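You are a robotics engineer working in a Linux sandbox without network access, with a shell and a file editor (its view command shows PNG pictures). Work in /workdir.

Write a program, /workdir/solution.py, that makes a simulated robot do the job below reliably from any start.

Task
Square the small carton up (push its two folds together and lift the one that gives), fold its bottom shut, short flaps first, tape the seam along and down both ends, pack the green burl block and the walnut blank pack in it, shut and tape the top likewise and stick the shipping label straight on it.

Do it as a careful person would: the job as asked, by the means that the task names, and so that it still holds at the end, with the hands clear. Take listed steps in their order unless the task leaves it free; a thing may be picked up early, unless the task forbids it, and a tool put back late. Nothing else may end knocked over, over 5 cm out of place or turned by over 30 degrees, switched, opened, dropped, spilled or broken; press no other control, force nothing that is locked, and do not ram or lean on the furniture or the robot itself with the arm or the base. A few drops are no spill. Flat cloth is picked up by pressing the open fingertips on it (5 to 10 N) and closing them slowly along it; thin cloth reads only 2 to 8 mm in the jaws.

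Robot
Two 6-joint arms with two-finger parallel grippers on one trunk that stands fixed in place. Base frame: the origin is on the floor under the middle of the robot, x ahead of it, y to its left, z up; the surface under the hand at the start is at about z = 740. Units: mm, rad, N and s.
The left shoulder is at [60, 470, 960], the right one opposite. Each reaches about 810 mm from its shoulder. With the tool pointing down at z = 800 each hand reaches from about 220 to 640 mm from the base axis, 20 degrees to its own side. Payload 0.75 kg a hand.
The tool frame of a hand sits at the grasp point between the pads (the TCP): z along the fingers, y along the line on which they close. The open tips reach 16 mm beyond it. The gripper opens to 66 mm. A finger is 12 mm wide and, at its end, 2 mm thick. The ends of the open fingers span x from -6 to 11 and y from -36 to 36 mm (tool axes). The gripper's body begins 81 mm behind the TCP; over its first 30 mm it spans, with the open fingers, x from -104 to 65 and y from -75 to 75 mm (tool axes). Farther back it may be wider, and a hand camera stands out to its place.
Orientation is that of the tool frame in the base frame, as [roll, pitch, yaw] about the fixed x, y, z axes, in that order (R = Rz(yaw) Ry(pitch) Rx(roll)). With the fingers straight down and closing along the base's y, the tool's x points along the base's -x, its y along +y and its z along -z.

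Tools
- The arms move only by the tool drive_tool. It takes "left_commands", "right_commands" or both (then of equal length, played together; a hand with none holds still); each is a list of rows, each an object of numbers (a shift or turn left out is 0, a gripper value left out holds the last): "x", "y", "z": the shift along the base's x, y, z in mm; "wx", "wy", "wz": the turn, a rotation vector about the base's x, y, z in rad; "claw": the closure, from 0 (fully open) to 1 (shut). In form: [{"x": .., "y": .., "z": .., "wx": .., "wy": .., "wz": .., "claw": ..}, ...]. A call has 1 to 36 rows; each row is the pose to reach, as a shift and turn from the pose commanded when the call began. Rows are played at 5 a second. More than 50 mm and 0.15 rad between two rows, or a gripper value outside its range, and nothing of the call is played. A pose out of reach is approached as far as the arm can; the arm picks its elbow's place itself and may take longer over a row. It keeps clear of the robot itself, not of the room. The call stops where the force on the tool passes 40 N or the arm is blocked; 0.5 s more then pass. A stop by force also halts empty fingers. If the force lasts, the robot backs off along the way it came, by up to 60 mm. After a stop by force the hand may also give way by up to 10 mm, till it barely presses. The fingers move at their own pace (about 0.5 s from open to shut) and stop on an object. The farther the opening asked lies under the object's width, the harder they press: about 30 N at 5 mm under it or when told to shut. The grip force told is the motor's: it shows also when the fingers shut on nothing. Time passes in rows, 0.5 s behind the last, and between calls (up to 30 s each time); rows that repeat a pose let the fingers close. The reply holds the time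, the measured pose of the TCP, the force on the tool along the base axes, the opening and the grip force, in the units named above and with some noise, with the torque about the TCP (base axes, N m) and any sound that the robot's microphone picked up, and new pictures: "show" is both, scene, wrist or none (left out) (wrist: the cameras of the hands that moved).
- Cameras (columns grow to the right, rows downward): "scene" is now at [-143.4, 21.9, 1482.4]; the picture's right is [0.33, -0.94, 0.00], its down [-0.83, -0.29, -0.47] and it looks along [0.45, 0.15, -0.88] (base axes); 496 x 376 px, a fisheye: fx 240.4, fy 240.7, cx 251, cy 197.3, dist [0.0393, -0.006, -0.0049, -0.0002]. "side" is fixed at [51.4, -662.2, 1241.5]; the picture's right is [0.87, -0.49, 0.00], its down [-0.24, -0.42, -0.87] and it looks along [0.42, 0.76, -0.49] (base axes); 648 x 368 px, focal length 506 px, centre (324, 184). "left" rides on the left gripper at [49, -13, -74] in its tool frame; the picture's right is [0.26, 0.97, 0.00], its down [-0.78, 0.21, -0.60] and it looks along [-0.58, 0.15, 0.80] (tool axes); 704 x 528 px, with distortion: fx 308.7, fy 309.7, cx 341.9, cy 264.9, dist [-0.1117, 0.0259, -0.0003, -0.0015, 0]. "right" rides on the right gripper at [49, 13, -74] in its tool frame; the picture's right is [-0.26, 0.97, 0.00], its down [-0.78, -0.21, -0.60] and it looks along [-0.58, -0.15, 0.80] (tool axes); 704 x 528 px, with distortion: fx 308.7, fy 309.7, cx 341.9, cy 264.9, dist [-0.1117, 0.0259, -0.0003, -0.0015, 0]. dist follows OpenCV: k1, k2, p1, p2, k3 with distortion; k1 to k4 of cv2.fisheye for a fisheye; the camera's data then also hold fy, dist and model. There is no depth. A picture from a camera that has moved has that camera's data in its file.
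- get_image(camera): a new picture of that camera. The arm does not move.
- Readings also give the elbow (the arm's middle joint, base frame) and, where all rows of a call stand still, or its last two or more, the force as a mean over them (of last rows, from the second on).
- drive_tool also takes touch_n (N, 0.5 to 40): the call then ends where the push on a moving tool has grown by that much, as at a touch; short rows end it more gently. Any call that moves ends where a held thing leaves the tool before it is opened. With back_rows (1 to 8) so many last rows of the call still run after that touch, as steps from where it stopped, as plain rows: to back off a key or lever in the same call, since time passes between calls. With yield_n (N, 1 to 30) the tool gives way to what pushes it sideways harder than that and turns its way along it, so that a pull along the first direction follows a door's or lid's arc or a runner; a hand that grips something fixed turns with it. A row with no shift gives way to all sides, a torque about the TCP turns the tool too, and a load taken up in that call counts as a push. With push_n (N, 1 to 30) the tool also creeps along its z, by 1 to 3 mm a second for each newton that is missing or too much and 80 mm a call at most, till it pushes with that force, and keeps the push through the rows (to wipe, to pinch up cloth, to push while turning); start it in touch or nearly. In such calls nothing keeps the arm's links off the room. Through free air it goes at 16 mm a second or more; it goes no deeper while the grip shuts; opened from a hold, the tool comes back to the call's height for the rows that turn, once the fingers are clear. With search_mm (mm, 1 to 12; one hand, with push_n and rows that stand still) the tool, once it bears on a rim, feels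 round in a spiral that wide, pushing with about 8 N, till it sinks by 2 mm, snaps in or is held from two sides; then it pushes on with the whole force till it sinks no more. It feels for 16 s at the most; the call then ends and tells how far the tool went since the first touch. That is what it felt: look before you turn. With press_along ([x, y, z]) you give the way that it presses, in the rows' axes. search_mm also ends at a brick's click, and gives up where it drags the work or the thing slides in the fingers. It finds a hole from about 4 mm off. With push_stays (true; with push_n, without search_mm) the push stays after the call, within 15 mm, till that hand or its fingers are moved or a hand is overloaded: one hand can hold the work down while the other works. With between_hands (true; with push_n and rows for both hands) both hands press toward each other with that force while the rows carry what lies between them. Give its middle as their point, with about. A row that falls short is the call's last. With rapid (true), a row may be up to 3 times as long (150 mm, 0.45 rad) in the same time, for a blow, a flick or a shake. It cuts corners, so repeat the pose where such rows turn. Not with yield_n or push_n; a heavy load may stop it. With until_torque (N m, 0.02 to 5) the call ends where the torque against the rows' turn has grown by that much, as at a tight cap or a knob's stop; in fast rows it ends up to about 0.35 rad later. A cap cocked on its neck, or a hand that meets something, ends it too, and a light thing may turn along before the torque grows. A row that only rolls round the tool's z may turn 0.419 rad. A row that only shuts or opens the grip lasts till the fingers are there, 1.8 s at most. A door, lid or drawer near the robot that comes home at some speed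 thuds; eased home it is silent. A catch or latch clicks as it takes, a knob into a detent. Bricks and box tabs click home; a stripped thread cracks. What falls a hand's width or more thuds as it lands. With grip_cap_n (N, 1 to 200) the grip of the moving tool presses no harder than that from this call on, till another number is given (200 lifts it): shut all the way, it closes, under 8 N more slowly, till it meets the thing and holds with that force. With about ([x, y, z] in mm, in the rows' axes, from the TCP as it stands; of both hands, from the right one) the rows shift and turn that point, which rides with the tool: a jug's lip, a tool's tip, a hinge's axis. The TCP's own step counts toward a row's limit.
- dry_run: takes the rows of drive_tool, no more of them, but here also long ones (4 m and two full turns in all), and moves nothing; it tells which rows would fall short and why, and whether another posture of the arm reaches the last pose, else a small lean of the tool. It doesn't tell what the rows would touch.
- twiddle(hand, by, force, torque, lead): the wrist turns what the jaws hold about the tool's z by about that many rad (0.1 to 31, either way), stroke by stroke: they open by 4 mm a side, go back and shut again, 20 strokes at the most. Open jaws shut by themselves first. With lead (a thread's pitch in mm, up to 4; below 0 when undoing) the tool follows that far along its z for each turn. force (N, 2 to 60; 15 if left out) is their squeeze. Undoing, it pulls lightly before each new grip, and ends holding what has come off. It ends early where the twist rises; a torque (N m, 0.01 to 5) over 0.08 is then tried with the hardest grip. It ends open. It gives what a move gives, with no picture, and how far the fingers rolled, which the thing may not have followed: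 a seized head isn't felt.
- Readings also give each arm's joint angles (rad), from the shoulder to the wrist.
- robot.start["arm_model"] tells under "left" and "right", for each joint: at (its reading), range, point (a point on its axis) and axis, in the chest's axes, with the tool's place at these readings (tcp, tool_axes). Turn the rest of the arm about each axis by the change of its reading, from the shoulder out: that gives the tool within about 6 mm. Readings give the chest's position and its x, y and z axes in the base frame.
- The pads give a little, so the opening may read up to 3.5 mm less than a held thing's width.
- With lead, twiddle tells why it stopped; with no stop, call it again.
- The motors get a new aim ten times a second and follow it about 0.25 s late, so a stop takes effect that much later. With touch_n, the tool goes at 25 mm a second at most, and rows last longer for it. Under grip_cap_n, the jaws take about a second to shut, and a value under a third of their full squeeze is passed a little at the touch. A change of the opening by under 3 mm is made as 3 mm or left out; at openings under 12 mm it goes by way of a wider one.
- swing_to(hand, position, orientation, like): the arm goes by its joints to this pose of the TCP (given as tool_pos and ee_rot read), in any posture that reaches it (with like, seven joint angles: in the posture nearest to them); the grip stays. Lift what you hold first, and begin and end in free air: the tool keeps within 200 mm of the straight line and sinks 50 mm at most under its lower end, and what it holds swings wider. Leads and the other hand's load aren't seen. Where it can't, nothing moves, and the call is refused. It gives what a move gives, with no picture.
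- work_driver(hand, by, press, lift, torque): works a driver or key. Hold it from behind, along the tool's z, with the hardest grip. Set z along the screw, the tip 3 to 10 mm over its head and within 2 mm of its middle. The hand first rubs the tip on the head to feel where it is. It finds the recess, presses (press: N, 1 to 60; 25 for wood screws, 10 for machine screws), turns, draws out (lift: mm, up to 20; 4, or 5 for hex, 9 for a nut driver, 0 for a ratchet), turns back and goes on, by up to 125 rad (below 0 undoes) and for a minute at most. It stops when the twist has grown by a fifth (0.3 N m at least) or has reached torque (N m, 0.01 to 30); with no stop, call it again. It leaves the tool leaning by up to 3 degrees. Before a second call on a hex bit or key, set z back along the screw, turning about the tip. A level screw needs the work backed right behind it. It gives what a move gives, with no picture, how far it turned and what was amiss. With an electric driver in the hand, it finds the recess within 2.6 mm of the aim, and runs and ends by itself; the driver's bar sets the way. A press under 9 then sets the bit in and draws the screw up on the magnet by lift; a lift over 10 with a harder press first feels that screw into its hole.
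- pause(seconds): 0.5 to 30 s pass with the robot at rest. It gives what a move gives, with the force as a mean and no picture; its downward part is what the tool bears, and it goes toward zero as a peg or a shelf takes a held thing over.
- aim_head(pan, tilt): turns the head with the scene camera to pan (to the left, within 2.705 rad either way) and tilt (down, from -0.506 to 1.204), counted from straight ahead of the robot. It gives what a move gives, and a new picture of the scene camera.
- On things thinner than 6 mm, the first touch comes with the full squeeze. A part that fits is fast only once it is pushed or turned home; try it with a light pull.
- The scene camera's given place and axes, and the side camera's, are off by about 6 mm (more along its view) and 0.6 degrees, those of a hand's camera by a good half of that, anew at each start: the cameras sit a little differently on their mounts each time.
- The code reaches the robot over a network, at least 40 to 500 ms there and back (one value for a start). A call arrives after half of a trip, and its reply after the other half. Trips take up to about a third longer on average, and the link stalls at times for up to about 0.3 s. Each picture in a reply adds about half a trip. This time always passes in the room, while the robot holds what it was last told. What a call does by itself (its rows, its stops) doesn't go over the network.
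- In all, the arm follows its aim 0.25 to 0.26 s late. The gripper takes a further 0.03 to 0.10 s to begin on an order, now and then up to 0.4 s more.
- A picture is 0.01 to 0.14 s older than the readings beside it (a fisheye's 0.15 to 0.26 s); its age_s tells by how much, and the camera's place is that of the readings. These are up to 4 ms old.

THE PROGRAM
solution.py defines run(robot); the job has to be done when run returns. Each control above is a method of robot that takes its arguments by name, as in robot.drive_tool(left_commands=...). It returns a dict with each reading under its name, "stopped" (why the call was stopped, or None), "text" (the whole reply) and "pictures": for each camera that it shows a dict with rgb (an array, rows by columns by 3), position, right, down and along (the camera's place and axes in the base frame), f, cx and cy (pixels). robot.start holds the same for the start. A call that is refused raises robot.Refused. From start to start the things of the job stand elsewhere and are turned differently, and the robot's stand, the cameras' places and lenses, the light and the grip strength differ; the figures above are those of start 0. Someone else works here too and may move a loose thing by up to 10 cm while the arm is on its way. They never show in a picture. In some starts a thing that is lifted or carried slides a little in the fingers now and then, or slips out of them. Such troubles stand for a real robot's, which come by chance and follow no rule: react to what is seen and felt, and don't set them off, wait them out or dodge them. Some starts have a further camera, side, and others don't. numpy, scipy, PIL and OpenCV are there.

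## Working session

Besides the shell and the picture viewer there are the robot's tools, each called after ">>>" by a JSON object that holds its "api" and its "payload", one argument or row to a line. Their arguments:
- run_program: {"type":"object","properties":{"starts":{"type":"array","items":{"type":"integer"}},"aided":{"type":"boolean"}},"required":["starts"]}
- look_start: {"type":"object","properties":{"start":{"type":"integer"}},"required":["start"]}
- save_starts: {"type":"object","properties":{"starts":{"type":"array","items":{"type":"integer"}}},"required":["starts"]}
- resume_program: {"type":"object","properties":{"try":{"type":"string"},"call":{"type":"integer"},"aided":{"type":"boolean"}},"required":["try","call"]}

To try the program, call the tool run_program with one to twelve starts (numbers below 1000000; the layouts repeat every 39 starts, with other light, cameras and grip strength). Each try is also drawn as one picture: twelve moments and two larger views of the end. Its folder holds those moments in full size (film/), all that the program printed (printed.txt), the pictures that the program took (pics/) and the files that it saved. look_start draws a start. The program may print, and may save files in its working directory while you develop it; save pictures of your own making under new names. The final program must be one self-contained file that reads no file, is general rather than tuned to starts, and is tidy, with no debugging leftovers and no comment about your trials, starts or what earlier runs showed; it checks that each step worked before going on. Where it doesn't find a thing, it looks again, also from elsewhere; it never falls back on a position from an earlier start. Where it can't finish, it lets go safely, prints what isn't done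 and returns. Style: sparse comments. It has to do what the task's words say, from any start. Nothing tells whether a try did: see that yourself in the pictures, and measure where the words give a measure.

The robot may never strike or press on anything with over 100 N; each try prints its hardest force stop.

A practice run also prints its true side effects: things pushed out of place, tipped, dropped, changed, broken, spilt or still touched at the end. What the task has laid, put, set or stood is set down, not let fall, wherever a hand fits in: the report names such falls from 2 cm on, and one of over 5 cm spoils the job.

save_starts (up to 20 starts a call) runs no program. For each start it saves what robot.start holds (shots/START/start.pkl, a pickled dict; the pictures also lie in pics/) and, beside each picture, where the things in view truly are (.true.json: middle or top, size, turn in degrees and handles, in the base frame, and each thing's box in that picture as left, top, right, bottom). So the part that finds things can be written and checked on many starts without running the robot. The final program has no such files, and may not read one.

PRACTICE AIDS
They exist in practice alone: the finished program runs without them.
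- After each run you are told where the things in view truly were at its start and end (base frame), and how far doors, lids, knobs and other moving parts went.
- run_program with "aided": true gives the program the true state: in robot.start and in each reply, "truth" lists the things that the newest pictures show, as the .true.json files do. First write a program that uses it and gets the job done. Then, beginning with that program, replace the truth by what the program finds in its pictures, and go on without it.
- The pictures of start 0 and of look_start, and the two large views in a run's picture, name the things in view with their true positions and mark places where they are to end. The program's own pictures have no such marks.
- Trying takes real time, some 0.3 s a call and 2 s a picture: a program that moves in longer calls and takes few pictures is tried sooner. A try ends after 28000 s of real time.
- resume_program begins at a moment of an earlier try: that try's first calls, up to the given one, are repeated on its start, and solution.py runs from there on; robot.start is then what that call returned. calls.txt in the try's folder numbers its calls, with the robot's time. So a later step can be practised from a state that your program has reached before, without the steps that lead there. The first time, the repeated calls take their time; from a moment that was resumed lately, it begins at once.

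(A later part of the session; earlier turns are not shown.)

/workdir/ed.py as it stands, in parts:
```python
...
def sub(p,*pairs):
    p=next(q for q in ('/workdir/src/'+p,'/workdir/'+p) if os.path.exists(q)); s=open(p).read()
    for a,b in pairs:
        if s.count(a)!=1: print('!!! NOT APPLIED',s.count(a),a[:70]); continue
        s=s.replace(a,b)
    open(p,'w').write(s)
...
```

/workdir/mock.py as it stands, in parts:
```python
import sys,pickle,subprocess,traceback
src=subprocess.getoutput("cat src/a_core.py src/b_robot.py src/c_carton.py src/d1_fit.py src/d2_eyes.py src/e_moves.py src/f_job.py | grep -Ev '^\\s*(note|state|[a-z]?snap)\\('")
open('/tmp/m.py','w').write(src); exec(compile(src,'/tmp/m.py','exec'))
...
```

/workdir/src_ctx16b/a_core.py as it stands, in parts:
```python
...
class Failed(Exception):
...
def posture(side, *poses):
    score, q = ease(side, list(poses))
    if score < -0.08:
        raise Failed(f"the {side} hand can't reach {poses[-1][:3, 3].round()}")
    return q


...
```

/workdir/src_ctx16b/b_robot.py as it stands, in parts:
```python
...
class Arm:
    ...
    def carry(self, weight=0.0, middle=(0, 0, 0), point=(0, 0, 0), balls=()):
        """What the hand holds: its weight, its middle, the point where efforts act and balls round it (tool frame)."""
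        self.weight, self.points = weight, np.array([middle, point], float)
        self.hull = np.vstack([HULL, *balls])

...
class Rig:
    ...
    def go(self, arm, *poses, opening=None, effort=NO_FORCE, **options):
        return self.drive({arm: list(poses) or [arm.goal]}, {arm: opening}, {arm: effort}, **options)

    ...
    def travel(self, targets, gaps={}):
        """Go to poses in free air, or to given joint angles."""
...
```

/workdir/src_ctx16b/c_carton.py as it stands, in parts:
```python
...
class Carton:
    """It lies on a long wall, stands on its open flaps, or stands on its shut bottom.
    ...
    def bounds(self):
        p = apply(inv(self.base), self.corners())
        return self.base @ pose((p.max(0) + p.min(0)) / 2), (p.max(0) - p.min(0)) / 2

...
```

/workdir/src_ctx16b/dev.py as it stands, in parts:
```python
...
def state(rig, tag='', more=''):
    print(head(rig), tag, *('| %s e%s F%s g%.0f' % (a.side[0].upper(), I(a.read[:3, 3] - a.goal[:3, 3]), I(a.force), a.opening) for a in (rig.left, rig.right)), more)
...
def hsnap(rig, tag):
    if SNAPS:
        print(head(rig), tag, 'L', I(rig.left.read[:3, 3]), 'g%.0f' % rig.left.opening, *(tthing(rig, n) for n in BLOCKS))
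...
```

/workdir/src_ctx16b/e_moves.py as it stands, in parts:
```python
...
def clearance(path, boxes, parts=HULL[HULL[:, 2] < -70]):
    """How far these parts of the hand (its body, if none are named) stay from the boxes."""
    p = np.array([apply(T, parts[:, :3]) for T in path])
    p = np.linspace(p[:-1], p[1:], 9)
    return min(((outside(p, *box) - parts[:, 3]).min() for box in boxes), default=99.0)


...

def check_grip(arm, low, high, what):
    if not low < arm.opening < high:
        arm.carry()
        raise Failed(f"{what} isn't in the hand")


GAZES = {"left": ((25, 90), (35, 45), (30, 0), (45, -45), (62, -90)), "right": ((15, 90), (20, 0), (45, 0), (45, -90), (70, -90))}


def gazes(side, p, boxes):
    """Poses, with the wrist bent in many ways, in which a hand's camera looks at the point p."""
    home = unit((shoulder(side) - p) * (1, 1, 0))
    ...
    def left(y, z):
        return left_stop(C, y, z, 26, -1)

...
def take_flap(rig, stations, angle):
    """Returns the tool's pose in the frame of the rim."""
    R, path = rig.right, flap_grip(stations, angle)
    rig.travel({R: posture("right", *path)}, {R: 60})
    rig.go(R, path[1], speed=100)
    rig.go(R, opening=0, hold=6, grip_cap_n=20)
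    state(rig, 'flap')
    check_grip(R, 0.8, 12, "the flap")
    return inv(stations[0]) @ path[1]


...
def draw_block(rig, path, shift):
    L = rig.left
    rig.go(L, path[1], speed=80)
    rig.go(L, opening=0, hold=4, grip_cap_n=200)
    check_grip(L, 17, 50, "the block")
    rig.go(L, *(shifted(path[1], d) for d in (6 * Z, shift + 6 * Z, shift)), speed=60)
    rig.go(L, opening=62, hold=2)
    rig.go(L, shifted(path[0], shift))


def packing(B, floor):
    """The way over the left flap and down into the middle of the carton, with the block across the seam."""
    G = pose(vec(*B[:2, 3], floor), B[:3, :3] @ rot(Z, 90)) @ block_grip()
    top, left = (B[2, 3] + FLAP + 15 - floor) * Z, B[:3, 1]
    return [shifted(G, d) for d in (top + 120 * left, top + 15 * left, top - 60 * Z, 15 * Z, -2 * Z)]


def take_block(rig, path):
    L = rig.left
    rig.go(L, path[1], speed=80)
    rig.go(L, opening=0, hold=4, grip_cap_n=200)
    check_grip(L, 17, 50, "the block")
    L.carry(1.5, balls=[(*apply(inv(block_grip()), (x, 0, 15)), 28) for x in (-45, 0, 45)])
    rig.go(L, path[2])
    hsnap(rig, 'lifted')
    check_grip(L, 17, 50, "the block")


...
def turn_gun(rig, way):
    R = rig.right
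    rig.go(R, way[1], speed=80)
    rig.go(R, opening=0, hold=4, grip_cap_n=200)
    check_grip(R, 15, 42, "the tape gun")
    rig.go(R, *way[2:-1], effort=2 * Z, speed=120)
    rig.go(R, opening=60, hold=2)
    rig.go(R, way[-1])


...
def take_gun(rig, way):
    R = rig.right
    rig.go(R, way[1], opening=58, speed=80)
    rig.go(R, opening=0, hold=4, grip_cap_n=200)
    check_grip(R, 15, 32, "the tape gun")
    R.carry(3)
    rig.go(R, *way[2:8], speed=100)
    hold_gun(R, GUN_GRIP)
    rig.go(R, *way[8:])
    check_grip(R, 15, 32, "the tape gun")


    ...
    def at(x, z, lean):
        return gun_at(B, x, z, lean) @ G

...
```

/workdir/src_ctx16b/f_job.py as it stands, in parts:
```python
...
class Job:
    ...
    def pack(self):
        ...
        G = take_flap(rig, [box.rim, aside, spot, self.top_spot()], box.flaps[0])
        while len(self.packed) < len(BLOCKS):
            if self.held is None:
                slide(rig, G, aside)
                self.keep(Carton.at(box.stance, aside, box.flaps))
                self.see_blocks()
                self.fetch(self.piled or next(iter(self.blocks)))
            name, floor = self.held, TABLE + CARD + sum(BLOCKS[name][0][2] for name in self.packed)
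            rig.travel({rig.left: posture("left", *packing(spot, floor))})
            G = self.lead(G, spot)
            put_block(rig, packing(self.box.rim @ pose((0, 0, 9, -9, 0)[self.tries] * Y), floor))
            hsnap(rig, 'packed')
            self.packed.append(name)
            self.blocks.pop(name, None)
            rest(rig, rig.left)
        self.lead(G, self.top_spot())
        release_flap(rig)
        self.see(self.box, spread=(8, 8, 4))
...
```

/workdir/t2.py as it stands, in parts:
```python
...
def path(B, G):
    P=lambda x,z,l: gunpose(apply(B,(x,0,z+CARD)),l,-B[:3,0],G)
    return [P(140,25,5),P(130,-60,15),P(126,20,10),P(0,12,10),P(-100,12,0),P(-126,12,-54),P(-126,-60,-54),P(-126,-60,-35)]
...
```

```bash
cd /workdir && cat src/a_core.py src/b_robot.py src/c_carton.py
```

```text
import math
import re
from contextlib import suppress
from itertools import cycle, product

import cv2
import numpy as np
from scipy import ndimage
from scipy.optimize import least_squares
from scipy.spatial.transform import Rotation

X, Y, Z = np.eye(3)
DOWN = np.diag([-1.0, 1.0, -1.0])


class Failed(Exception):
    pass


def vec(*a):
    return np.array(a, float)


def unit(v):
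    return np.asarray(v, float) / np.linalg.norm(v)


def rot(axis, deg):
    return Rotation.from_rotvec(unit(axis) * math.radians(deg)).as_matrix()


def rotvec(R):
    return Rotation.from_matrix(R).as_rotvec()


def from_rotvec(w):
    return Rotation.from_rotvec(w).as_matrix()


def pose(p=(0, 0, 0), R=np.eye(3)):
    T = np.eye(4)
    T[:3, :3], T[:3, 3] = R, p
    return T


def inv(T):
    return pose(-T[:3, :3].T @ T[:3, 3], T[:3, :3].T)


def apply(T, p):
    return np.asarray(p, float) @ T[:3, :3].T + T[:3, 3]


def shifted(T, d):
    return pose(T[:3, 3] + d, T[:3, :3])


def blend(A, B, s):
    w = rotvec(B[:3, :3] @ A[:3, :3].T)
    return pose(A[:3, 3] + s * (B[:3, 3] - A[:3, 3]), from_rotvec(s * w) @ A[:3, :3])


def gap(A, B):
    return np.linalg.norm(B[:3, 3] - A[:3, 3]), np.linalg.norm(rotvec(B[:3, :3] @ A[:3, :3].T))


def aim(z, x):
    """Tool axes with the fingers along z and the camera's side as near to x as can be."""
    z = unit(z)
    y = unit(np.cross(z, x))
    return np.column_stack([np.cross(y, z), y, z])


def ry(a):
    c, s = math.cos(a), math.sin(a)
    return np.array([[c, 0, s], [0, 1, 0], [-s, 0, c]])


def rz(a):
    c, s = math.cos(a), math.sin(a)
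    return np.array([[c, -s, 0], [s, c, 0], [0, 0, 1]])


def placed(x, y, z, yaw):
    return pose((x, y, z), rz(math.radians(yaw)))


def heading(T):
    return math.degrees(math.atan2(T[1, 0], T[0, 0]))


def outside(points, T, half):
    """How far points lie outside a box; below zero inside it."""
    e = np.abs(apply(inv(T), points)) - half
    return np.linalg.norm(np.maximum(e, 0), axis=-1) + np.minimum(e.max(-1), 0)


UPPER, CRANK, FORE, HAND = 305.9, 0.196, 300.0, 199.8
Q_LOW = vec(-3.05, -1.81, 0.035, -3.05, -1.83, -3.05)
Q_HIGH = vec(3.05, 1.22, 3.10, 3.05, 2.19, 3.05)
SIGN = {"left": -1, "right": 1}
# How far each arm's six joints and its shoulder are from where the robot believes them; calibration fills this in.
AS_READ = np.zeros(9)
errors = dict.fromkeys(SIGN, AS_READ)


def shoulder(side):
    return vec(60, -470 * SIGN[side], 960)


def forward(side, q, joints=False, error=None):
    s, error = SIGN[side], errors[side] if error is None else error
    q = q + error[:6]
    R = rz(s * q[0])
    elbow = shoulder(side) + error[6:] + R @ ry(q[1] + CRANK) @ Z * UPPER
    R = R @ ry(q[1] + q[2])
    wrist = elbow + R[:, 2] * FORE
    R = R @ rz(s * q[3]) @ ry(q[4]) @ rz(s * q[5])
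    T = pose(wrist + R[:, 2] * HAND, R)
    return (T, elbow, wrist) if joints else T


def inverse(side, T, error=None):
    """The joint sets, elbow up, that put the tool at T, whatever the joints' ranges."""
    s, error = SIGN[side], errors[side] if error is None else error
    w = T[:3, 3] - T[:3, 2] * HAND - shoulder(side) - error[6:]
    c = (w @ w - UPPER ** 2 - FORE ** 2) / (2 * UPPER * FORE)
    if abs(c) >= 1:
        return []
    bend = math.acos(c)
    waist = math.atan2(w[1], w[0])
    q1 = math.atan2(math.hypot(w[0], w[1]), w[2]) - math.atan2(FORE * math.sin(bend), UPPER + FORE * c) - CRANK
    q2 = bend + CRANK
    M = (rz(waist) @ ry(q1 + q2)).T @ T[:3, :3]
    out = []
    for k in (1, -1):
        q3 = math.atan2(k * M[1, 2], k * M[0, 2])
        q5 = math.atan2(k * M[2, 1], -k * M[2, 0])
        out.append(vec(s * waist, q1, q2, s * q3, k * math.acos(np.clip(M[2, 2], -1, 1)), s * q5) - error[:6])
    return out


def nearest(side, T, q, error=None):
    """The joints that follow on from q when the tool goes to T."""
    sets = inverse(side, T, error)
    for p in sets:
        p[[3, 5]] = q[[3, 5]] + (p[[3, 5]] - q[[3, 5]] + math.pi) % (2 * math.pi) - math.pi
    return min(sets, key=lambda p: np.abs(p - q).sum()) if sets else None


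def margin(q):
    return min((q - Q_LOW).min(), (Q_HIGH - q).min(), q[2] - CRANK - 0.15, q[4] - 0.1)


def finely(poses):
    fine = poses[:1]
    for A, B in zip(poses, poses[1:]):
        n = math.ceil(max(gap(A, B)[0] / 40, gap(A, B)[1] / 0.15, 1))
        fine += [blend(A, B, (k + 1) / n) for k in range(n)]
    return fine


def follow(side, poses, q):
    """The joints along a path that begins at q, or None where it leaves the arm's reach."""
    way = []
    for T in finely(poses):
        q = nearest(side, T, q)
        if q is None:
            return None
        way.append(q)
    return np.array(way)


def ease(side, poses):
    """How far a path stays from the joints' ends and from a straight wrist, and the joints to begin it with."""
    sets = inverse(side, poses[0])
    way = follow(side, poses, sets[0]) if sets else None
    if way is None:
        return -9.0, None
    return min(0.3, *map(margin, way), 0.8 - np.abs(np.diff(way, axis=0)).max(initial=0)), way[0]


def posture(side, *poses):
    score, q = ease(side, list(poses))
    if score < -0.08:
        raise Failed(f"the {side} hand can't reach {poses[-1][:3, 3].round()}")
    return q


class Camera:
    def __init__(self, picture):
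        self.rgb = picture["rgb"]
        self.T = pose(picture["position"], np.column_stack([picture[k] for k in ("right", "down", "along")]))
        u, _, vt = np.linalg.svd(self.T[:3, :3])
        self.T[:3, :3] = u @ vt
        self.K = np.array([[picture["f"], 0, picture["cx"]], [0, picture.get("fy", picture["f"]), picture["cy"]], [0, 0, 1.0]])
        self.fisheye = picture.get("model") == "fisheye"
        self.dist = np.array(picture.get("dist", np.zeros(5)), float)

    def pixels(self, p):
        """Pixels of points given in the camera's own frame."""
        z = np.maximum(p[..., 2], 1e-3)
        x, y = p[..., 0] / z, p[..., 1] / z
        r2 = x * x + y * y
        d = self.dist
        if self.fisheye:
            r = np.sqrt(r2) + 1e-9
            t = np.arctan(r)
            k = t * (1 + d[0] * t ** 2 + d[1] * t ** 4 + d[2] * t ** 6 + d[3] * t ** 8) / r
            u, v = x * k, y * k
        else:
            m = np.minimum(r2, 3.0)
            k = 1 + d[0] * m + d[1] * m ** 2 + d[4] * m ** 3
            u = x * k + 2 * d[2] * x * y + d[3] * (m + 2 * np.minimum(x * x, 3))
            v = y * k + d[2] * (m + 2 * np.minimum(y * y, 3)) + 2 * d[3] * x * y
        return np.stack([self.K[0, 0] * u + self.K[0, 2], self.K[1, 1] * v + self.K[1, 2]], -1)

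    def project(self, p):
        return self.pixels(apply(inv(self.T), p))


STIFFNESS = vec(90, 207, 225, 75, 140, 18)
SAG = vec(0, 10, 10.5, 0, 0, 0) / 1000
PLAY = vec(4.5, 6.5, 7, 5, 3.5, 4) / 1000
NO_FORCE = np.zeros(3)
CLUTTER = 815.0
HULL = np.array([(0, s * y, z, r) for s in (1, -1) for y, z, r in ((33, 8, 9), (40, -35, 16), (60, -96, 20), (20, -96, 25))]
                + [(50, 0, -78, 20), (-82, 0, -115, 28), (-40, 0, -125, 20), (0, 0, -140, 35), (0, 0, -195, 40)], float)


def row(base, T, claw):
    d = T[:3, 3] - base[:3, 3]
    w = rotvec(T[:3, :3] @ base[:3, :3].T)
    out = dict(zip(("x", "y", "z", "wx", "wy", "wz"), map(float, (*d, *w))))
    if claw is not None:
        out["claw"] = float(claw)
    return out


def along_path(poses, p):
    """The pose on a path that lies nearest to the point p."""
    best = []
    for A, B in zip(poses, poses[1:]):
        d = B[:3, 3] - A[:3, 3]
        best.append(blend(A, B, np.clip((p - A[:3, 3]) @ d / max(d @ d, 1e-9), 0, 1)))
    return min(best, key=lambda T: np.linalg.norm(T[:3, 3] - p))


class Arm:
    """goal is where the tool is meant to be; cmd is what the soft joints are told so that it gets there."""

    def __init__(self, rig, side):
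        self.rig, self.side = rig, side
        self.effort, self.trend, self.lost = NO_FORCE, np.zeros(6), True
        self.carry()
        self.cmd, self.goal = self.felt_command(), self.read

    def carry(self, weight=0.0, middle=(0, 0, 0), point=(0, 0, 0), balls=()):
        """What the hand holds: its weight, its middle, the point where efforts act and balls round it (tool frame)."""
        self.weight, self.points = weight, np.array([middle, point], float)
        self.hull = np.vstack([HULL, *balls])

    def joints_at(self, raw):
        rough = np.delete(np.array(self.rig.last[self.side + "_joint angles"], float), 2)
        q = nearest(self.side, raw, rough, AS_READ)
        return rough if q is None else q

    def balls(self, q):
        T, elbow, wrist = forward(self.side, q, True)
        arm = [wrist + s * (elbow - wrist) for s in (0.2, 0.4, 0.6)]
        return np.vstack([apply(T, self.hull[:, :3]), arm]), np.append(self.hull[:, 3], [35] * 3)

    @property
    def raw(self):
        r = self.rig.last
        return pose(r[self.side + "_tool_pos"], Rotation.from_euler("xyz", r[self.side + "_ee_rot"]).as_matrix())

    @property
    def q(self):
        return self.joints_at(self.raw)

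    @property
    def read(self):
        return forward(self.side, self.q)

    @property
    def opening(self):
        return self.rig.last[self.side + "_finger_gap"]

    @property
    def force(self):
        return np.array(self.rig.last[self.side + "_contact_force"], float)

    @property
    def moment(self):
        return np.array(self.rig.last[self.side + "_moment"], float) * 1000

    def away(self, *shifts):
        """Poses at these shifts from the goal, cut short where the arm doesn't reach so far."""
        def reached(T):
            q = nearest(self.side, T, self.q)
            return q is not None and margin(q) > 0

        cuts = ((1, 1, 1), (0.5, 0.5, 1), (0, 0, 1), (0, 0, 0.6), (0, 0, 0.3))
        return [next(filter(reached, (shifted(self.goal, np.multiply(d, cut)) for cut in cuts)), self.goal) for d in shifts]

    def command(self, q, effort, trend):
        loads, torque = np.array([Z * self.weight, effort]), 0
        if loads.any():
            p = apply(forward(self.side, q), self.points)
            torque = vec(*(np.sum((apply(forward(self.side, q + d), self.points) - p) * loads) * 10 for d in np.eye(6) * 1e-4))
        return forward(self.side, q - SAG + PLAY * trend + torque / STIFFNESS, error=AS_READ)

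    def felt_command(self):
        return self.command(self.q, -self.force - Z * self.weight, 0)

    def gave_up(self, cmd):
        """After lagging far behind, the robot drops its command; the motors' force tells whether it has."""
        felt, told = (self.felt_command() - self.raw)[:3, 3], (cmd - self.raw)[:3, 3]
        return math.hypot(*told[:2]) > 18 and felt[:2] @ told[:2] < 0.35 * told[:2] @ told[:2]

    def commands(self, steps):
        q, out = nearest(self.side, self.goal, self.q), []
        q = self.q if q is None else q
        for T, effort in steps:
            new = nearest(self.side, T, q)
            if new is None or margin(new) < -0.05:
                raise Failed(f"the {self.side} hand can't reach {T[:3, 3].round()}")
            self.trend, q = np.clip(self.trend + (new - q) / 0.004, -1, 1), new
            out.append(self.command(q, effort, self.trend))
        return out


class Rig:
    def __init__(self, robot):
        self.robot, self.last = robot, robot.start
        errors.update(left=AS_READ, right=AS_READ)
        self.left, self.right = Arm(self, "left"), Arm(self, "right")
        self.obstacles, self.sounds = {}, []

    def call(self, name, **args):
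        try:
            reply = getattr(self.robot, name)(**args)
        except self.robot.Refused as why:
            raise Failed(f"{name} was refused: {why}")
        if "left_tool_pos" in reply:
            self.last = reply
        self.sounds += [str(v) for k, v in reply.items() if "heard" in k]
        return reply

    def play(self, commands, gaps, **options):
        """Send lists of commanded poses of equal length; returns why it was stopped, or None."""
        arms = list(commands)
        rows = {a: [] for a in arms}
        for i in range(len(commands[arms[0]])):
            at = {a: rows[a][-1] if rows[a] else a.cmd for a in arms}
            n = max(1, *(math.ceil(max(d / 49, w / 0.147)) for d, w in (gap(at[a], commands[a][i]) for a in arms)))
            for a in arms:
                rows[a] += [blend(at[a], commands[a][i], (k + 1) / n) for k in range(n)]
        total = len(rows[arms[0]])
        size = math.ceil(total / math.ceil(total / 36))
        claws = {a: 1 - g / 66 for a, g in gaps.items() if g is not None}
        lists = {a.side + "_commands": [row(a.cmd, T, claws.get(a)) for T in rows[a][:size]] for a in arms}
        reply = self.call("drive_tool", **lists, **options)
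        stop = reply["stopped"] or ""
        for a in arms:
            played = [a.cmd] + rows[a][:size]
            short = any(key.startswith(a.side + " hand") and "reach" in key for key in reply)
            if "row's line" in stop:
                a.cmd, a.lost = along_path(played, a.raw[:3, 3]), True
            elif stop or short or a.gave_up(played[-1]):
                a.cmd, a.lost = a.felt_command(), True
            else:
                a.cmd = played[-1]
        if stop and "row's line" not in stop:
            for a in {self.left, self.right} - set(arms):
                told, a.cmd, a.lost = a.cmd, a.felt_command(), True
                if a.effort.any() and a.side + " hand" not in stop:
                    self.play({a: [told]}, {})
        if "left the tool" in stop:
            for a in arms:
                if a.weight and a.opening < 12:
                    a.carry()
                    return f"the {a.side} hand lost what it held"
            size, stop = int(re.search(r"\d+", stop)[0]), ""
        if stop or size == total:
            return stop
        return self.play({a: rows[a][size:] for a in arms}, gaps, **options)

    def drive(self, paths, gaps={}, efforts={}, speed=150.0, spin=0.6, hold=0, **options):
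        """Take the tools through lists of poses while they exert forces (one for all poses, or one for each).

        Returns whether it ended at a touch that was asked for."""
        arms = list(paths)
        steps = {a: [] for a in arms}
        at = {a: (a.goal, a.effort) for a in arms}
        for i in range(len(paths[arms[0]])):
            to = {a: (paths[a][i], np.broadcast_to(efforts.get(a, NO_FORCE), (len(paths[a]), 3))[i]) for a in arms}
            n = 1
            for a in arms:
                d, w = gap(at[a][0], to[a][0])
                ramp = np.linalg.norm(to[a][1] - at[a][1]) / 4
                n = max(n, math.ceil(max(d / min(speed / 5, 40), w / min(spin / 5, 0.125), ramp) - 1e-6))
            for a in arms:
                steps[a] += [(blend(at[a][0], to[a][0], s), at[a][1] + s * (to[a][1] - at[a][1])) for s in np.arange(1, n + 1) / n]
            at = to
        commands = {a: a.commands(steps[a] + steps[a][-1:] * hold) for a in arms}
        stop = self.play(commands, gaps, **options)
        for a in arms:
            a.goal, a.effort = (a.read, NO_FORCE) if stop else at[a]
        if stop and "as much as was asked" not in stop:
            raise Failed(stop)
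        return bool(stop)

    def go(self, arm, *poses, opening=None, effort=NO_FORCE, **options):
        return self.drive({arm: list(poses) or [arm.goal]}, {arm: opening}, {arm: effort}, **options)

    def trim(self, arm, z):
        """Bring the tool to this height as closely as the joints' friction allows."""
        for _ in range(3):
            miss = z - arm.read[2, 3]
            if abs(miss) > 0.9:
                self.go(arm, shifted(arm.goal, miss * Z))

    def seat(self, goals, effort, short=6.0, also=NO_FORCE):
        """Go to these poses and press there, wherever the surface turns out to be; returns the shifts from the poses."""
        way = unit(effort)
        depths = {a: -short for a in goals}
        for _ in range(6):
            self.drive({a: [shifted(T, depths[a] * way)] for a, T in goals.items()}, efforts={a: effort + also for a in goals}, speed=50)
            slacks = {a: (apply(a.read, a.points[1]) - apply(a.goal, a.points[1])) @ way for a in goals}
            note('     slack', *('%.1f+%.1f F %s' % (depths[a], slacks[a], I(a.force)) for a in goals))
            if max(map(abs, slacks.values())) < 1.5:
                break
            depths = {a: depths[a] + np.clip(slacks[a], -8, 8) for a in goals}
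        return [a.goal[:3, 3] - T[:3, 3] for a, T in goals.items()]

    def room(self, arm, q, others):
        """The distances of an arm from the things on the table, from each obstacle and from other balls."""
        p, r = arm.balls(q)
        out = [p[:, 2] - CLUTTER] + [outside(p, *box) for box in self.obstacles.values()]
        out += [(np.linalg.norm(p[:, None] - c, axis=2) - s).min(1) for c, s in others]
        return (np.array(out) - r).min(1)

    def route(self, arm, start, end, others):
        """Joints from start to end; the hand rises and draws in at either end as far as it must to pass clear."""
        legs = []
        for q in (start, end):
            T = forward(arm.side, q)
            home = unit((shoulder(arm.side) + 150 * X - T[:3, 3]) * (1, 1, 0))
            steps = ((0, 0), (50, 0), (40, 70), (110, 60), (110, 160), (190, 160))
            ways = [follow(arm.side, [T, shifted(T, up * Z + min(up, back) / 3 * home), shifted(T, up * Z + back * home)], q) for up, back in steps]
            legs.append([w if k else w[:1] for k, w in enumerate(ways) if w is not None and (k == 0 or min(map(margin, w)) > 0)])
        wanted = np.minimum(np.minimum(self.room(arm, start, others), self.room(arm, end, others)) - 3, 25)
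        best = (-np.inf, None)
        for _, i, j in sorted((i + j, i, j) for i in range(len(legs[0])) for j in range(len(legs[1]))):
            out, back = legs[0][i], legs[1][j][::-1]
            n = math.ceil(np.abs(back[0] - out[-1]).max() / 0.12) + 1
            way = np.vstack([out, np.linspace(out[-1], back[0], n + 1)[1:-1], back])
            best = max(best, (min((self.room(arm, q, others) - wanted).min() for q in way), way), key=lambda b: b[0])
            if best[0] >= 0:
                break
        return best[1]

    def travel(self, targets, gaps={}):
        """Go to poses in free air, or to given joint angles."""
        starts = {a: nearest(a.side, a.goal, a.q) for a in (self.left, self.right)}
        ends = {**starts, **{a: T if np.ndim(T) == 1 else posture(a.side, T) for a, T in targets.items()}}
        ways = {a: self.route(a, starts[a], ends[a], [b.balls(q[b]) for q in (starts, ends) for b in q if b is not a]) for a in targets}
        n = max(len(w) for w in ways.values())
        paths = {a: [forward(a.side, w[min(i, len(w) - 1)]) for i in range(1, n)] for a, w in ways.items()}
        self.drive(paths, gaps, speed=200.0)
        for a in targets:
            if a.lost or gap(a.read, a.goal)[0] > 16:
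                self.swing(a, a.goal)

    def swing(self, arm, T, like=None):
        q = nearest(arm.side, T, arm.q if like is None else like)
        if q is None:
            raise Failed(f"the {arm.side} hand can't reach {T[:3, 3].round()}")
        arm.trend = np.clip((q - arm.q) / 0.004, -1, 1)
        cmd = arm.command(q, NO_FORCE, arm.trend)
        reply = self.call("swing_to", hand=arm.side, position=[float(a) for a in cmd[:3, 3]],
                          orientation=[float(a) for a in Rotation.from_matrix(cmd[:3, :3]).as_euler("xyz")],
                          like=[float(a) for a in np.insert(q, 2, 0)])
        arm.effort, arm.lost = NO_FORCE, bool(reply["stopped"])
        arm.cmd, arm.goal = (arm.felt_command(), arm.read) if arm.lost else (cmd, T)
        if arm.lost:
            raise Failed(reply["stopped"])

    def picture(self, name):
        return self.robot.get_image(camera=name)["pictures"][name]


TABLE = 740.0
LONG, SHORT, DEEP, FLAP, CARD = 220.0, 150.0, 101.0, 76.0, 3.6
LYING = np.array([[0, 0, 1], [1, 0, 0], [0, 1, 0.0]])


def panels(angle=90.0, upper=(0, 0, 0, 0), lower=(0, 0, 0, 0)):
    """Pose and half sizes of the walls, the upper and the lower flaps, each four in the order -y, +x, +y, -x.

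    The carton's frame has x along the seam and z along the tube; a panel's z points outward."""
    a = math.radians(angle)
    d = vec(-math.cos(a), math.sin(a), 0) * SHORT / 2
    corners = [-X * LONG / 2 - d, X * LONG / 2 - d, X * LONG / 2 + d, -X * LONG / 2 + d]
    walls, flaps = [], {1: [], -1: []}
    for i in range(4):
        p, q = corners[i], corners[(i + 1) % 4]
        along, half = unit(q - p), np.linalg.norm(q - p) / 2
        out, reach = np.cross(along, Z), DEEP / 2 - CARD * (i % 2)
        walls.append((pose((p + q) / 2 + out * CARD / 2, np.column_stack([along, Z, out])), vec(half, reach, CARD / 2)))
        for s, bends in ((1, upper), (-1, lower)):
            b = math.radians(bends[i])
            up, face = s * Z * math.cos(b) - out * math.sin(b), out * math.cos(b) + s * Z * math.sin(b)
            middle = (p + q) / 2 + s * Z * reach + up * FLAP / 2 + face * CARD / 2
            flaps[s].append((pose(middle, np.column_stack([np.cross(up, face), up, face])), vec(half - 3, FLAP / 2, CARD / 2)))
    return walls + flaps[1] + flaps[-1]


class Carton:
    """It lies on a long wall, stands on its open flaps, or stands on its shut bottom.

    The state holds x, y, yaw, the walls' angle, a rise and the four upper flaps' angles."""

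    def __init__(self, stance, state):
        self.stance, self.state = stance, np.array(state, float)
        x, y, self.yaw, self.angle, rise = self.state[:5]
        self.flaps = self.state[5:]
        self.base = placed(x, y, TABLE + rise, self.yaw)
        a = math.radians(self.angle)
        self.frame = self.base @ {"lying": pose((0, -SHORT / 2 * math.cos(a), CARD + SHORT / 2 * math.sin(a)), LYING),
                                  "on flaps": pose((FLAP + DEEP / 2) * Z), "on bottom": pose((CARD + DEEP / 2) * Z)}[stance]
        self.rim = shifted(self.frame, DEEP / 2 * Z)
        self.lower = np.full(4, 90.0 if stance == "on bottom" else 0.0)
        self.panels = [(self.frame @ T, half) for T, half in panels(self.angle, self.flaps, self.lower)]

    @staticmethod
    def at(stance, T, flaps=(0, 0, 0, 0), angle=90):
        return Carton(stance, (*T[:2, 3], heading(T), angle, 0, *flaps))

    def corners(self):
        return np.vstack([apply(T, CORNERS * half) for T, half in self.panels])

    def bounds(self):
        p = apply(inv(self.base), self.corners())
        return self.base @ pose((p.max(0) + p.min(0)) / 2), (p.max(0) - p.min(0)) / 2

    def edges(self):
        edges, weights = [], []
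        for i, (T, (hx, hy, _)) in enumerate(self.panels[:8 if self.stance == "on bottom" else 12]):
            n, wall = 4 if i % 2 else 6, i < 4
            edges.append(rectangle(T, hx + CARD / 2 * wall, hy + CARD / 2 * wall, (n, 3, n, 0) if wall else (0, 2, n, 2)))
            if wall:
                weights += [abs(self.lower[i]) > 15] * n + [1] * 3 + [abs(self.flaps[i]) > 15] * n
            else:
                weights += [0.6] * 2 + [1] * n + [0.6] * 2
        return np.vstack(edges), np.array(weights, float), [(T, vec(hx - 2, hy - 2 + 2 * (i < 4), 0.4)) for i, (T, (hx, hy, _)) in enumerate(self.panels)]
```

```bash
cd /workdir && cat src/dev.py; cat mockall.sh mf.sh
```

```text
import sys, pickle, json, traceback, time as _time
np.set_printoptions(precision=1, suppress=True, linewidth=200)
LOG, _OUT = [], []
def print(*a):
    _OUT.append(' '.join(str(x) for x in a))
    open('out.txt', 'w').write('\n'.join(_OUT) + '\n')
note = print
def I(a): return str(np.round(a).astype(int).tolist()).replace(',', '')
class Spy:
    def __init__(self, robot):
        self.r, self.start, self.Refused, self.n, self.k = robot, robot.start, robot.Refused, 0, 0
        self.truth = {t['name']: t for t in robot.start.get('truth', [])}
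        self.fresh = self.last = robot.start
        self.seen = {}
    def __getattr__(self, name):
        f = getattr(self.r, name)
        def g(**a):
            r = f(**a)
            self.n += 1; self.k += 1
            self.fresh = r
            if 'left_tool_pos' in r: self.last = r
            if 'truth' in r: self.seen = {t['name']: t for t in r.get('truth', [])}
            for t in r.get('truth', []): self.truth[t['name']] = t
            LOG.append(dict(n=self.n, k=self.k, name=name, args=a, reply={k: v for k, v in r.items() if k != 'pictures'},
                            pics={c: {k: v for k, v in p.items() if k != 'rgb'} for c, p in r.get('pictures', {}).items()}))
            if r.get('stopped') and 'as much as was asked' not in r['stopped']: print('  [%d] STOPPED %s' % (self.n, r['stopped'][:70]))
            for k in r:
                if ('heard' in k or 'reach' in k) and 'rip' not in str(r[k]): print('  [%d] %s: %s' % (self.n, k, str(r[k])[:90]))
            return r
        return g
NAMES = ['front', 'left', 'back', 'right']
def true_frame(rig):
    seen, mem = rig.robot.seen, rig.robot.truth
    get = lambda n, d=0: mem['small carton ' + n]['now'] if 'small carton ' + n in mem else d
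    ang = next((seen['small carton %s wall' % n]['now'] if n != 'back' else 180 - seen['small carton back wall']['now'] for n in NAMES[1:] if 'small carton %s wall' % n in seen), get('left wall', 90))
    up, lo = [get(n + ' top flap') for n in NAMES], [get(n + ' bottom flap') for n in NAMES]
    names = ['small carton'] + ['small carton %s wall' % n for n in NAMES[1:]] + ['small carton %s %s flap' % (n, e) for e in ('top', 'bottom') for n in NAMES]
    pairs = [(P[0][:3, 3], seen[n]['centre']) for n, P in zip(names, panels(ang, up, lo)) if n in seen]
    if len(pairs) < 3: return None
    A, B = (np.array(a, float) for a in zip(*pairs))
    Rm = Rotation.align_vectors(B - B.mean(0), A - A.mean(0))[0].as_matrix()
    return pose(B.mean(0) - Rm @ A.mean(0), Rm), ang, up, lo
def true_carton(rig):
    t = true_frame(rig)
    if t is None: return None
    F, ang, up, lo = t
    if F[2, 1] > 0.99:
        C = F @ pose((75 * math.cos(math.radians(ang)), 0, 0), LYING.T)
        return Carton('lying', (*C[:2, 3], heading(C), ang, 0, *up))
    if F[2, 2] < -0.99:
        C = F @ pose(R=rot(Y, 180)); b = Carton('on flaps', (*F[:2, 3], heading(C), 180 - ang, F[2, 3] - 866.5, lo[0], lo[3], lo[2], lo[1]))
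    elif F[2, 2] > 0.99: b = Carton('on bottom', (*F[:2, 3], heading(F), ang, F[2, 3] - 794.1, *up))
    else: return None
    if not -135 < b.yaw < 45: b = Carton(b.stance, (*b.state[:2], (b.yaw + 360) % 360 - 180, *b.state[3:5], *np.roll(b.flaps, 2)))
    return b
def tbox(rig):
    b = true_carton(rig)
    if b is not None: return '%s %s' % (b.stance[-5:], I(b.state))
    t = true_frame(rig)
    return '?' if t is None else 'TILTED %s z%s ang%.0f' % (I(t[0][:3, 3]), I(t[0][:3, 2] * 100), t[1])
def head(rig): return '[%d t%.0f]' % (rig.robot.n, rig.last['time_s'])
def state(rig, tag='', more=''):
    print(head(rig), tag, *('| %s e%s F%s g%.0f' % (a.side[0].upper(), I(a.read[:3, 3] - a.goal[:3, 3]), I(a.force), a.opening) for a in (rig.left, rig.right)), more)
def snap(rig, tag=''):
    state(rig, tag, tbox(rig))
def csnap(rig, box, found):
    print(head(rig), 'see', box.stance[-5:], I(box.state), '%.2f' % found, 'true', tbox(rig))
def tthing(rig, n):
    t = rig.robot.seen.get(n)
    return '-' if t is None else '%s y%d t%d' % (I(t['centre']), t['yaw'], t['tilt'])
def bsnap(rig, blocks):
    print(head(rig), *('%s %s y%d true %s;' % (n[:5], I(A[:3, 3]), heading(A), tthing(rig, n)) for n, A in blocks.items()))
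def hsnap(rig, tag):
    if SNAPS:
        print(head(rig), tag, 'L', I(rig.left.read[:3, 3]), 'g%.0f' % rig.left.opening, *(tthing(rig, n) for n in BLOCKS))
def lsnap(rig, tag):
    if SNAPS:
        state(rig, tag, tthing(rig, 'shipping label'))
def gsnap(rig, tag):
    R = rig.right
    if not SNAPS: return
    b, t = true_carton(rig), rig.robot.seen.get('red tape gun')
    s = '%s %s: %s' % (head(rig), tag, tbox(rig))
    if t is None and SNAPS > 1:
        rig.picture('right'); t = rig.robot.seen.get('red tape gun')
    if b is not None and t is not None:
        c, h = np.array(t['centre'], float), np.array(t['handles'][0], float)
        Rm = Rotation.align_vectors([unit(h - c), R.read[:3, 1]], [unit(vec(-94, -17, 0)), GUN_GRIP[:3, 1]], weights=[10, 1])[0].as_matrix()
        G = pose(c - Rm @ vec(0, 0, 29), Rm); W, rel = inv(b.rim) @ G, inv(G) @ R.read
        s += ' | roller %s lean %.0f roll %.0f | grip %s phi %.0f pry %.0f' % (I(apply(W, ROLLER) - CARD * Z), math.degrees(math.atan2(-W[0, 0], -W[2, 0])), math.degrees(math.asin(W[1, 0])), I(rel[:3, 3]), math.degrees(math.atan2(rel[0, 2], -rel[2, 2])), math.degrees(math.asin(rel[0, 1])))
    Bt = (b.rim if b is not None else np.eye(4))[:3, :3].T
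    print(s, 'g%.0f e%s F%s M%s' % (R.opening, I(Bt @ (R.read[:3, 3] - R.goal[:3, 3])), I(Bt @ R.force), I(Bt @ R.moment / 10)))
SIDE = []
def run(robot):
    spy = Spy(robot)
    SIDE.extend(robot.start.get('pictures', {}))
    job = Job(spy); rig = job.rig
    first = 0
    if RESUME:
        d = pickle.load(open(RESUME, 'rb')); first = d['step']
        job.__dict__.update(d['job']); job.eyes.__dict__.update(d['eyes'], head_known=True); errors.update(d['errors']); rig.obstacles = d['obstacles']; spy.k = spy.n = d['k'] + 2; spy.truth = {**d['truth'], **spy.truth}; SIDE.extend(d['side'])
        if 'box' in d: job.box = job.tumbled = Carton(*d['box'])
        for a in (rig.left, rig.right): a.__dict__.update(d[a.side])
    try:
        for k, (name, step) in list(enumerate(job.steps()))[first:]:
            d = dict(step=k, job={n: v for n, v in job.__dict__.items() if n not in ('rig', 'eyes', 'box', 'tumbled')}, eyes={n: v for n, v in job.eyes.__dict__.items() if n != 'rig'}, errors=errors, obstacles=rig.obstacles, k=spy.k, truth=spy.truth, side=SIDE,
                     **{a.side: {n: v for n, v in a.__dict__.items() if n != 'rig'} for a in (rig.left, rig.right)})
            if job.box: d['box'] = job.box.stance, job.box.state
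            pickle.dump(d, open('state_%d.pkl' % k, 'wb'))
            print('== %d %s: call %d t=%.0f' % (k, name, spy.k, rig.last['time_s']))
            if k > LAST: break
            job.attempt(step)
        print('== END t=%.0f' % rig.last['time_s'], tbox(rig))
    except Exception:
        e = sys.exc_info(); print('EXC', repr(e[1]), [(f.name, f.lineno) for f in traceback.extract_tb(e[2])][-5:])
    finally:
        pickle.dump(LOG, open('log.pkl', 'wb'))
#!/bin/bash
cd /workdir; (python3 mock.py ${1:-1} $(seq 0 19) > /tmp/m1.txt 2>&1 & python3 mock.py ${1:-1} $(seq 20 38) > /tmp/m2.txt 2>&1; wait); cat /tmp/m1.txt /tmp/m2.txt
#!/bin/bash
# mf.sh pattern: mock findings that match
python3 - "$1" <<'P'
import re,sys
for l in open('/tmp/all.txt'):
    n,_,r=l.partition(' '); h=[x.strip() for x in r.split(';') if re.search(sys.argv[1],x)]
    if h: print(n,'; '.join(h)[:260])
P
```

```bash
cd /workdir && cat > /tmp/e1.py <<'E'
import sys; sys.path.insert(0,'/workdir')
from ed import *
sub('src/e_moves.py',
('''        raise Failed(f"{what} isn't in the hand")
''','''        raise Failed(f"{what} isn't in the hand")


def grasp(rig, arm, T, *width, opening=None):
    rig.go(arm, T, opening=opening, speed=50)
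    rig.go(arm, opening=0, hold=4, grip_cap_n=200)
    check_grip(arm, *width)
'''),
('''    rig.go(L, path[1], speed=80)
    rig.go(L, opening=0, hold=4, grip_cap_n=200)
    check_grip(L, 17, 50, "the block")
    rig.go(L, *(''','''    grasp(rig, L, path[1], *BLOCK_WIDTH)
    rig.go(L, *('''),
('''    rig.go(L, path[1], speed=80)
    rig.go(L, opening=0, hold=4, grip_cap_n=200)
    check_grip(L, 17, 50, "the block")
    L.carry(1.5''','''    grasp(rig, L, path[1], *BLOCK_WIDTH)
    L.carry(1.5'''),
('''    hsnap(rig, 'lifted')
    check_grip(L, 17, 50, "the block")''','''    hsnap(rig, 'lifted')
    check_grip(L, *BLOCK_WIDTH)'''),
('''    check_grip(L, 17, 50, "the block")
    rig.go(L, *path[1:-1], speed=85)''','''    check_grip(L, *BLOCK_WIDTH)
    rig.go(L, *path[1:-1], speed=75)'''),
('''    rig.go(R, way[1], speed=80)
    rig.go(R, opening=0, hold=4, grip_cap_n=200)
    check_grip(R, 15, 42, "the tape gun")
''','''    grasp(rig, R, way[1], 15, 42, "the tape gun")
'''),
('''    rig.go(R, way[1], opening=58, speed=80)
    rig.go(R, opening=0, hold=4, grip_cap_n=200)
    check_grip(R, 15, 32, "the tape gun")
''','''    grasp(rig, R, way[1], *HANDLE_WIDTH, opening=58)
'''),
('''    rig.go(R, *way[8:])
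    check_grip(R, 15, 32, "the tape gun")''','''    rig.go(R, *way[8:])
    check_grip(R, *HANDLE_WIDTH)'''),
('''    state(rig, 'flap')
    check_grip(R, 0.8, 12, "the flap")''','''    state(rig, 'flap')
    check_grip(R, *FLAP_WIDTH)'''),
('''speed=100)
    check_grip(R, 0.8, 12, "the flap")''','''speed=100)
    check_grip(R, *FLAP_WIDTH)'''),
('''def check_grip(''','''BLOCK_WIDTH, HANDLE_WIDTH, FLAP_WIDTH = (17, 50, "the block"), (15, 32, "the tape gun"), (0.8, 12, "the flap")


def check_grip('''),
)
sub('src/f_job.py',
('''            rig.travel({rig.left: posture("left", *packing(spot, floor))})
''','''            if clearance([rig.left.goal] * 2, [Carton.at(box.stance, spot, box.flaps).bounds()], rig.left.hull) < 15:
                rig.travel({rig.left: posture("left", *packing(spot, floor))})
'''))
E
python3 /tmp/e1.py; cat ed.py | head -30; grep -n "sounds\|rips" src/*.py
```

```text
import os
def sub(p,*pairs):
    p=next(q for q in ('/workdir/src/'+p,'/workdir/'+p) if os.path.exists(q)); s=open(p).read()
    for a,b in pairs:
        if s.count(a)!=1: print('!!! NOT APPLIED',s.count(a),a[:70]); continue
        s=s.replace(a,b)
    open(p,'w').write(s)
def func(p,name,text):
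    """replace a def (top level or method) by text"""
    import re
    p='/workdir/src/'+p; s=open(p).read()
    m=re.search(r'^( *)def %s\(.*\n(?:(?:\1 .*)?\n)*'%name,s+'\n',re.M)
    old=m[0].rstrip('\n'); open(p,'w').write(s.replace(old,text.strip('\n')))
src/b_robot.py:120:        self.obstacles, self.sounds = {}, []
src/b_robot.py:129:        self.sounds += [str(v) for k, v in reply.items() if "heard" in k]
src/e_moves.py:255:    grips = [hinge @ pose(52 * Z, rot(Z, turn) @ DOWN @ rot(Y, slant)) for slant in (0, -20, 20) for turn in (0, 180)]
src/e_moves.py:256:    return easiest("right", ([way[0] @ G @ pose(-60 * Z)] + [W @ G for W in way] + [way[-1] @ G @ pose(-60 * Z)] for G in grips))
src/e_moves.py:365:    grips = (A @ placed(0, 0, 0, turn) @ block_grip(*hold) for hold in holds for turn in (0, 180))
src/e_moves.py:366:    paths = ([G @ pose(-125 * Z), G, shifted(G, 110 * Z - 20 * X)] for G in grips)
src/e_moves.py:552:    """Roll up the far wall, along the seam and down the near wall, and cut. Returns the rips heard on these three stretches.
src/e_moves.py:557:    rips = []
src/e_moves.py:573:        rips.append(sum("rip" in s for s in rig.sounds))
src/e_moves.py:574:        rig.sounds.clear()
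src/e_moves.py:579:    rig.sounds.clear()
src/e_moves.py:606:    rig.sounds.clear()
src/e_moves.py:614:    return rips
src/f_job.py:404:        rips = tape_seam(rig, self.box.rim, inv(T) @ rig.right.goal, self.sight)
src/f_job.py:405:        note('  rips %s' % rips)
```

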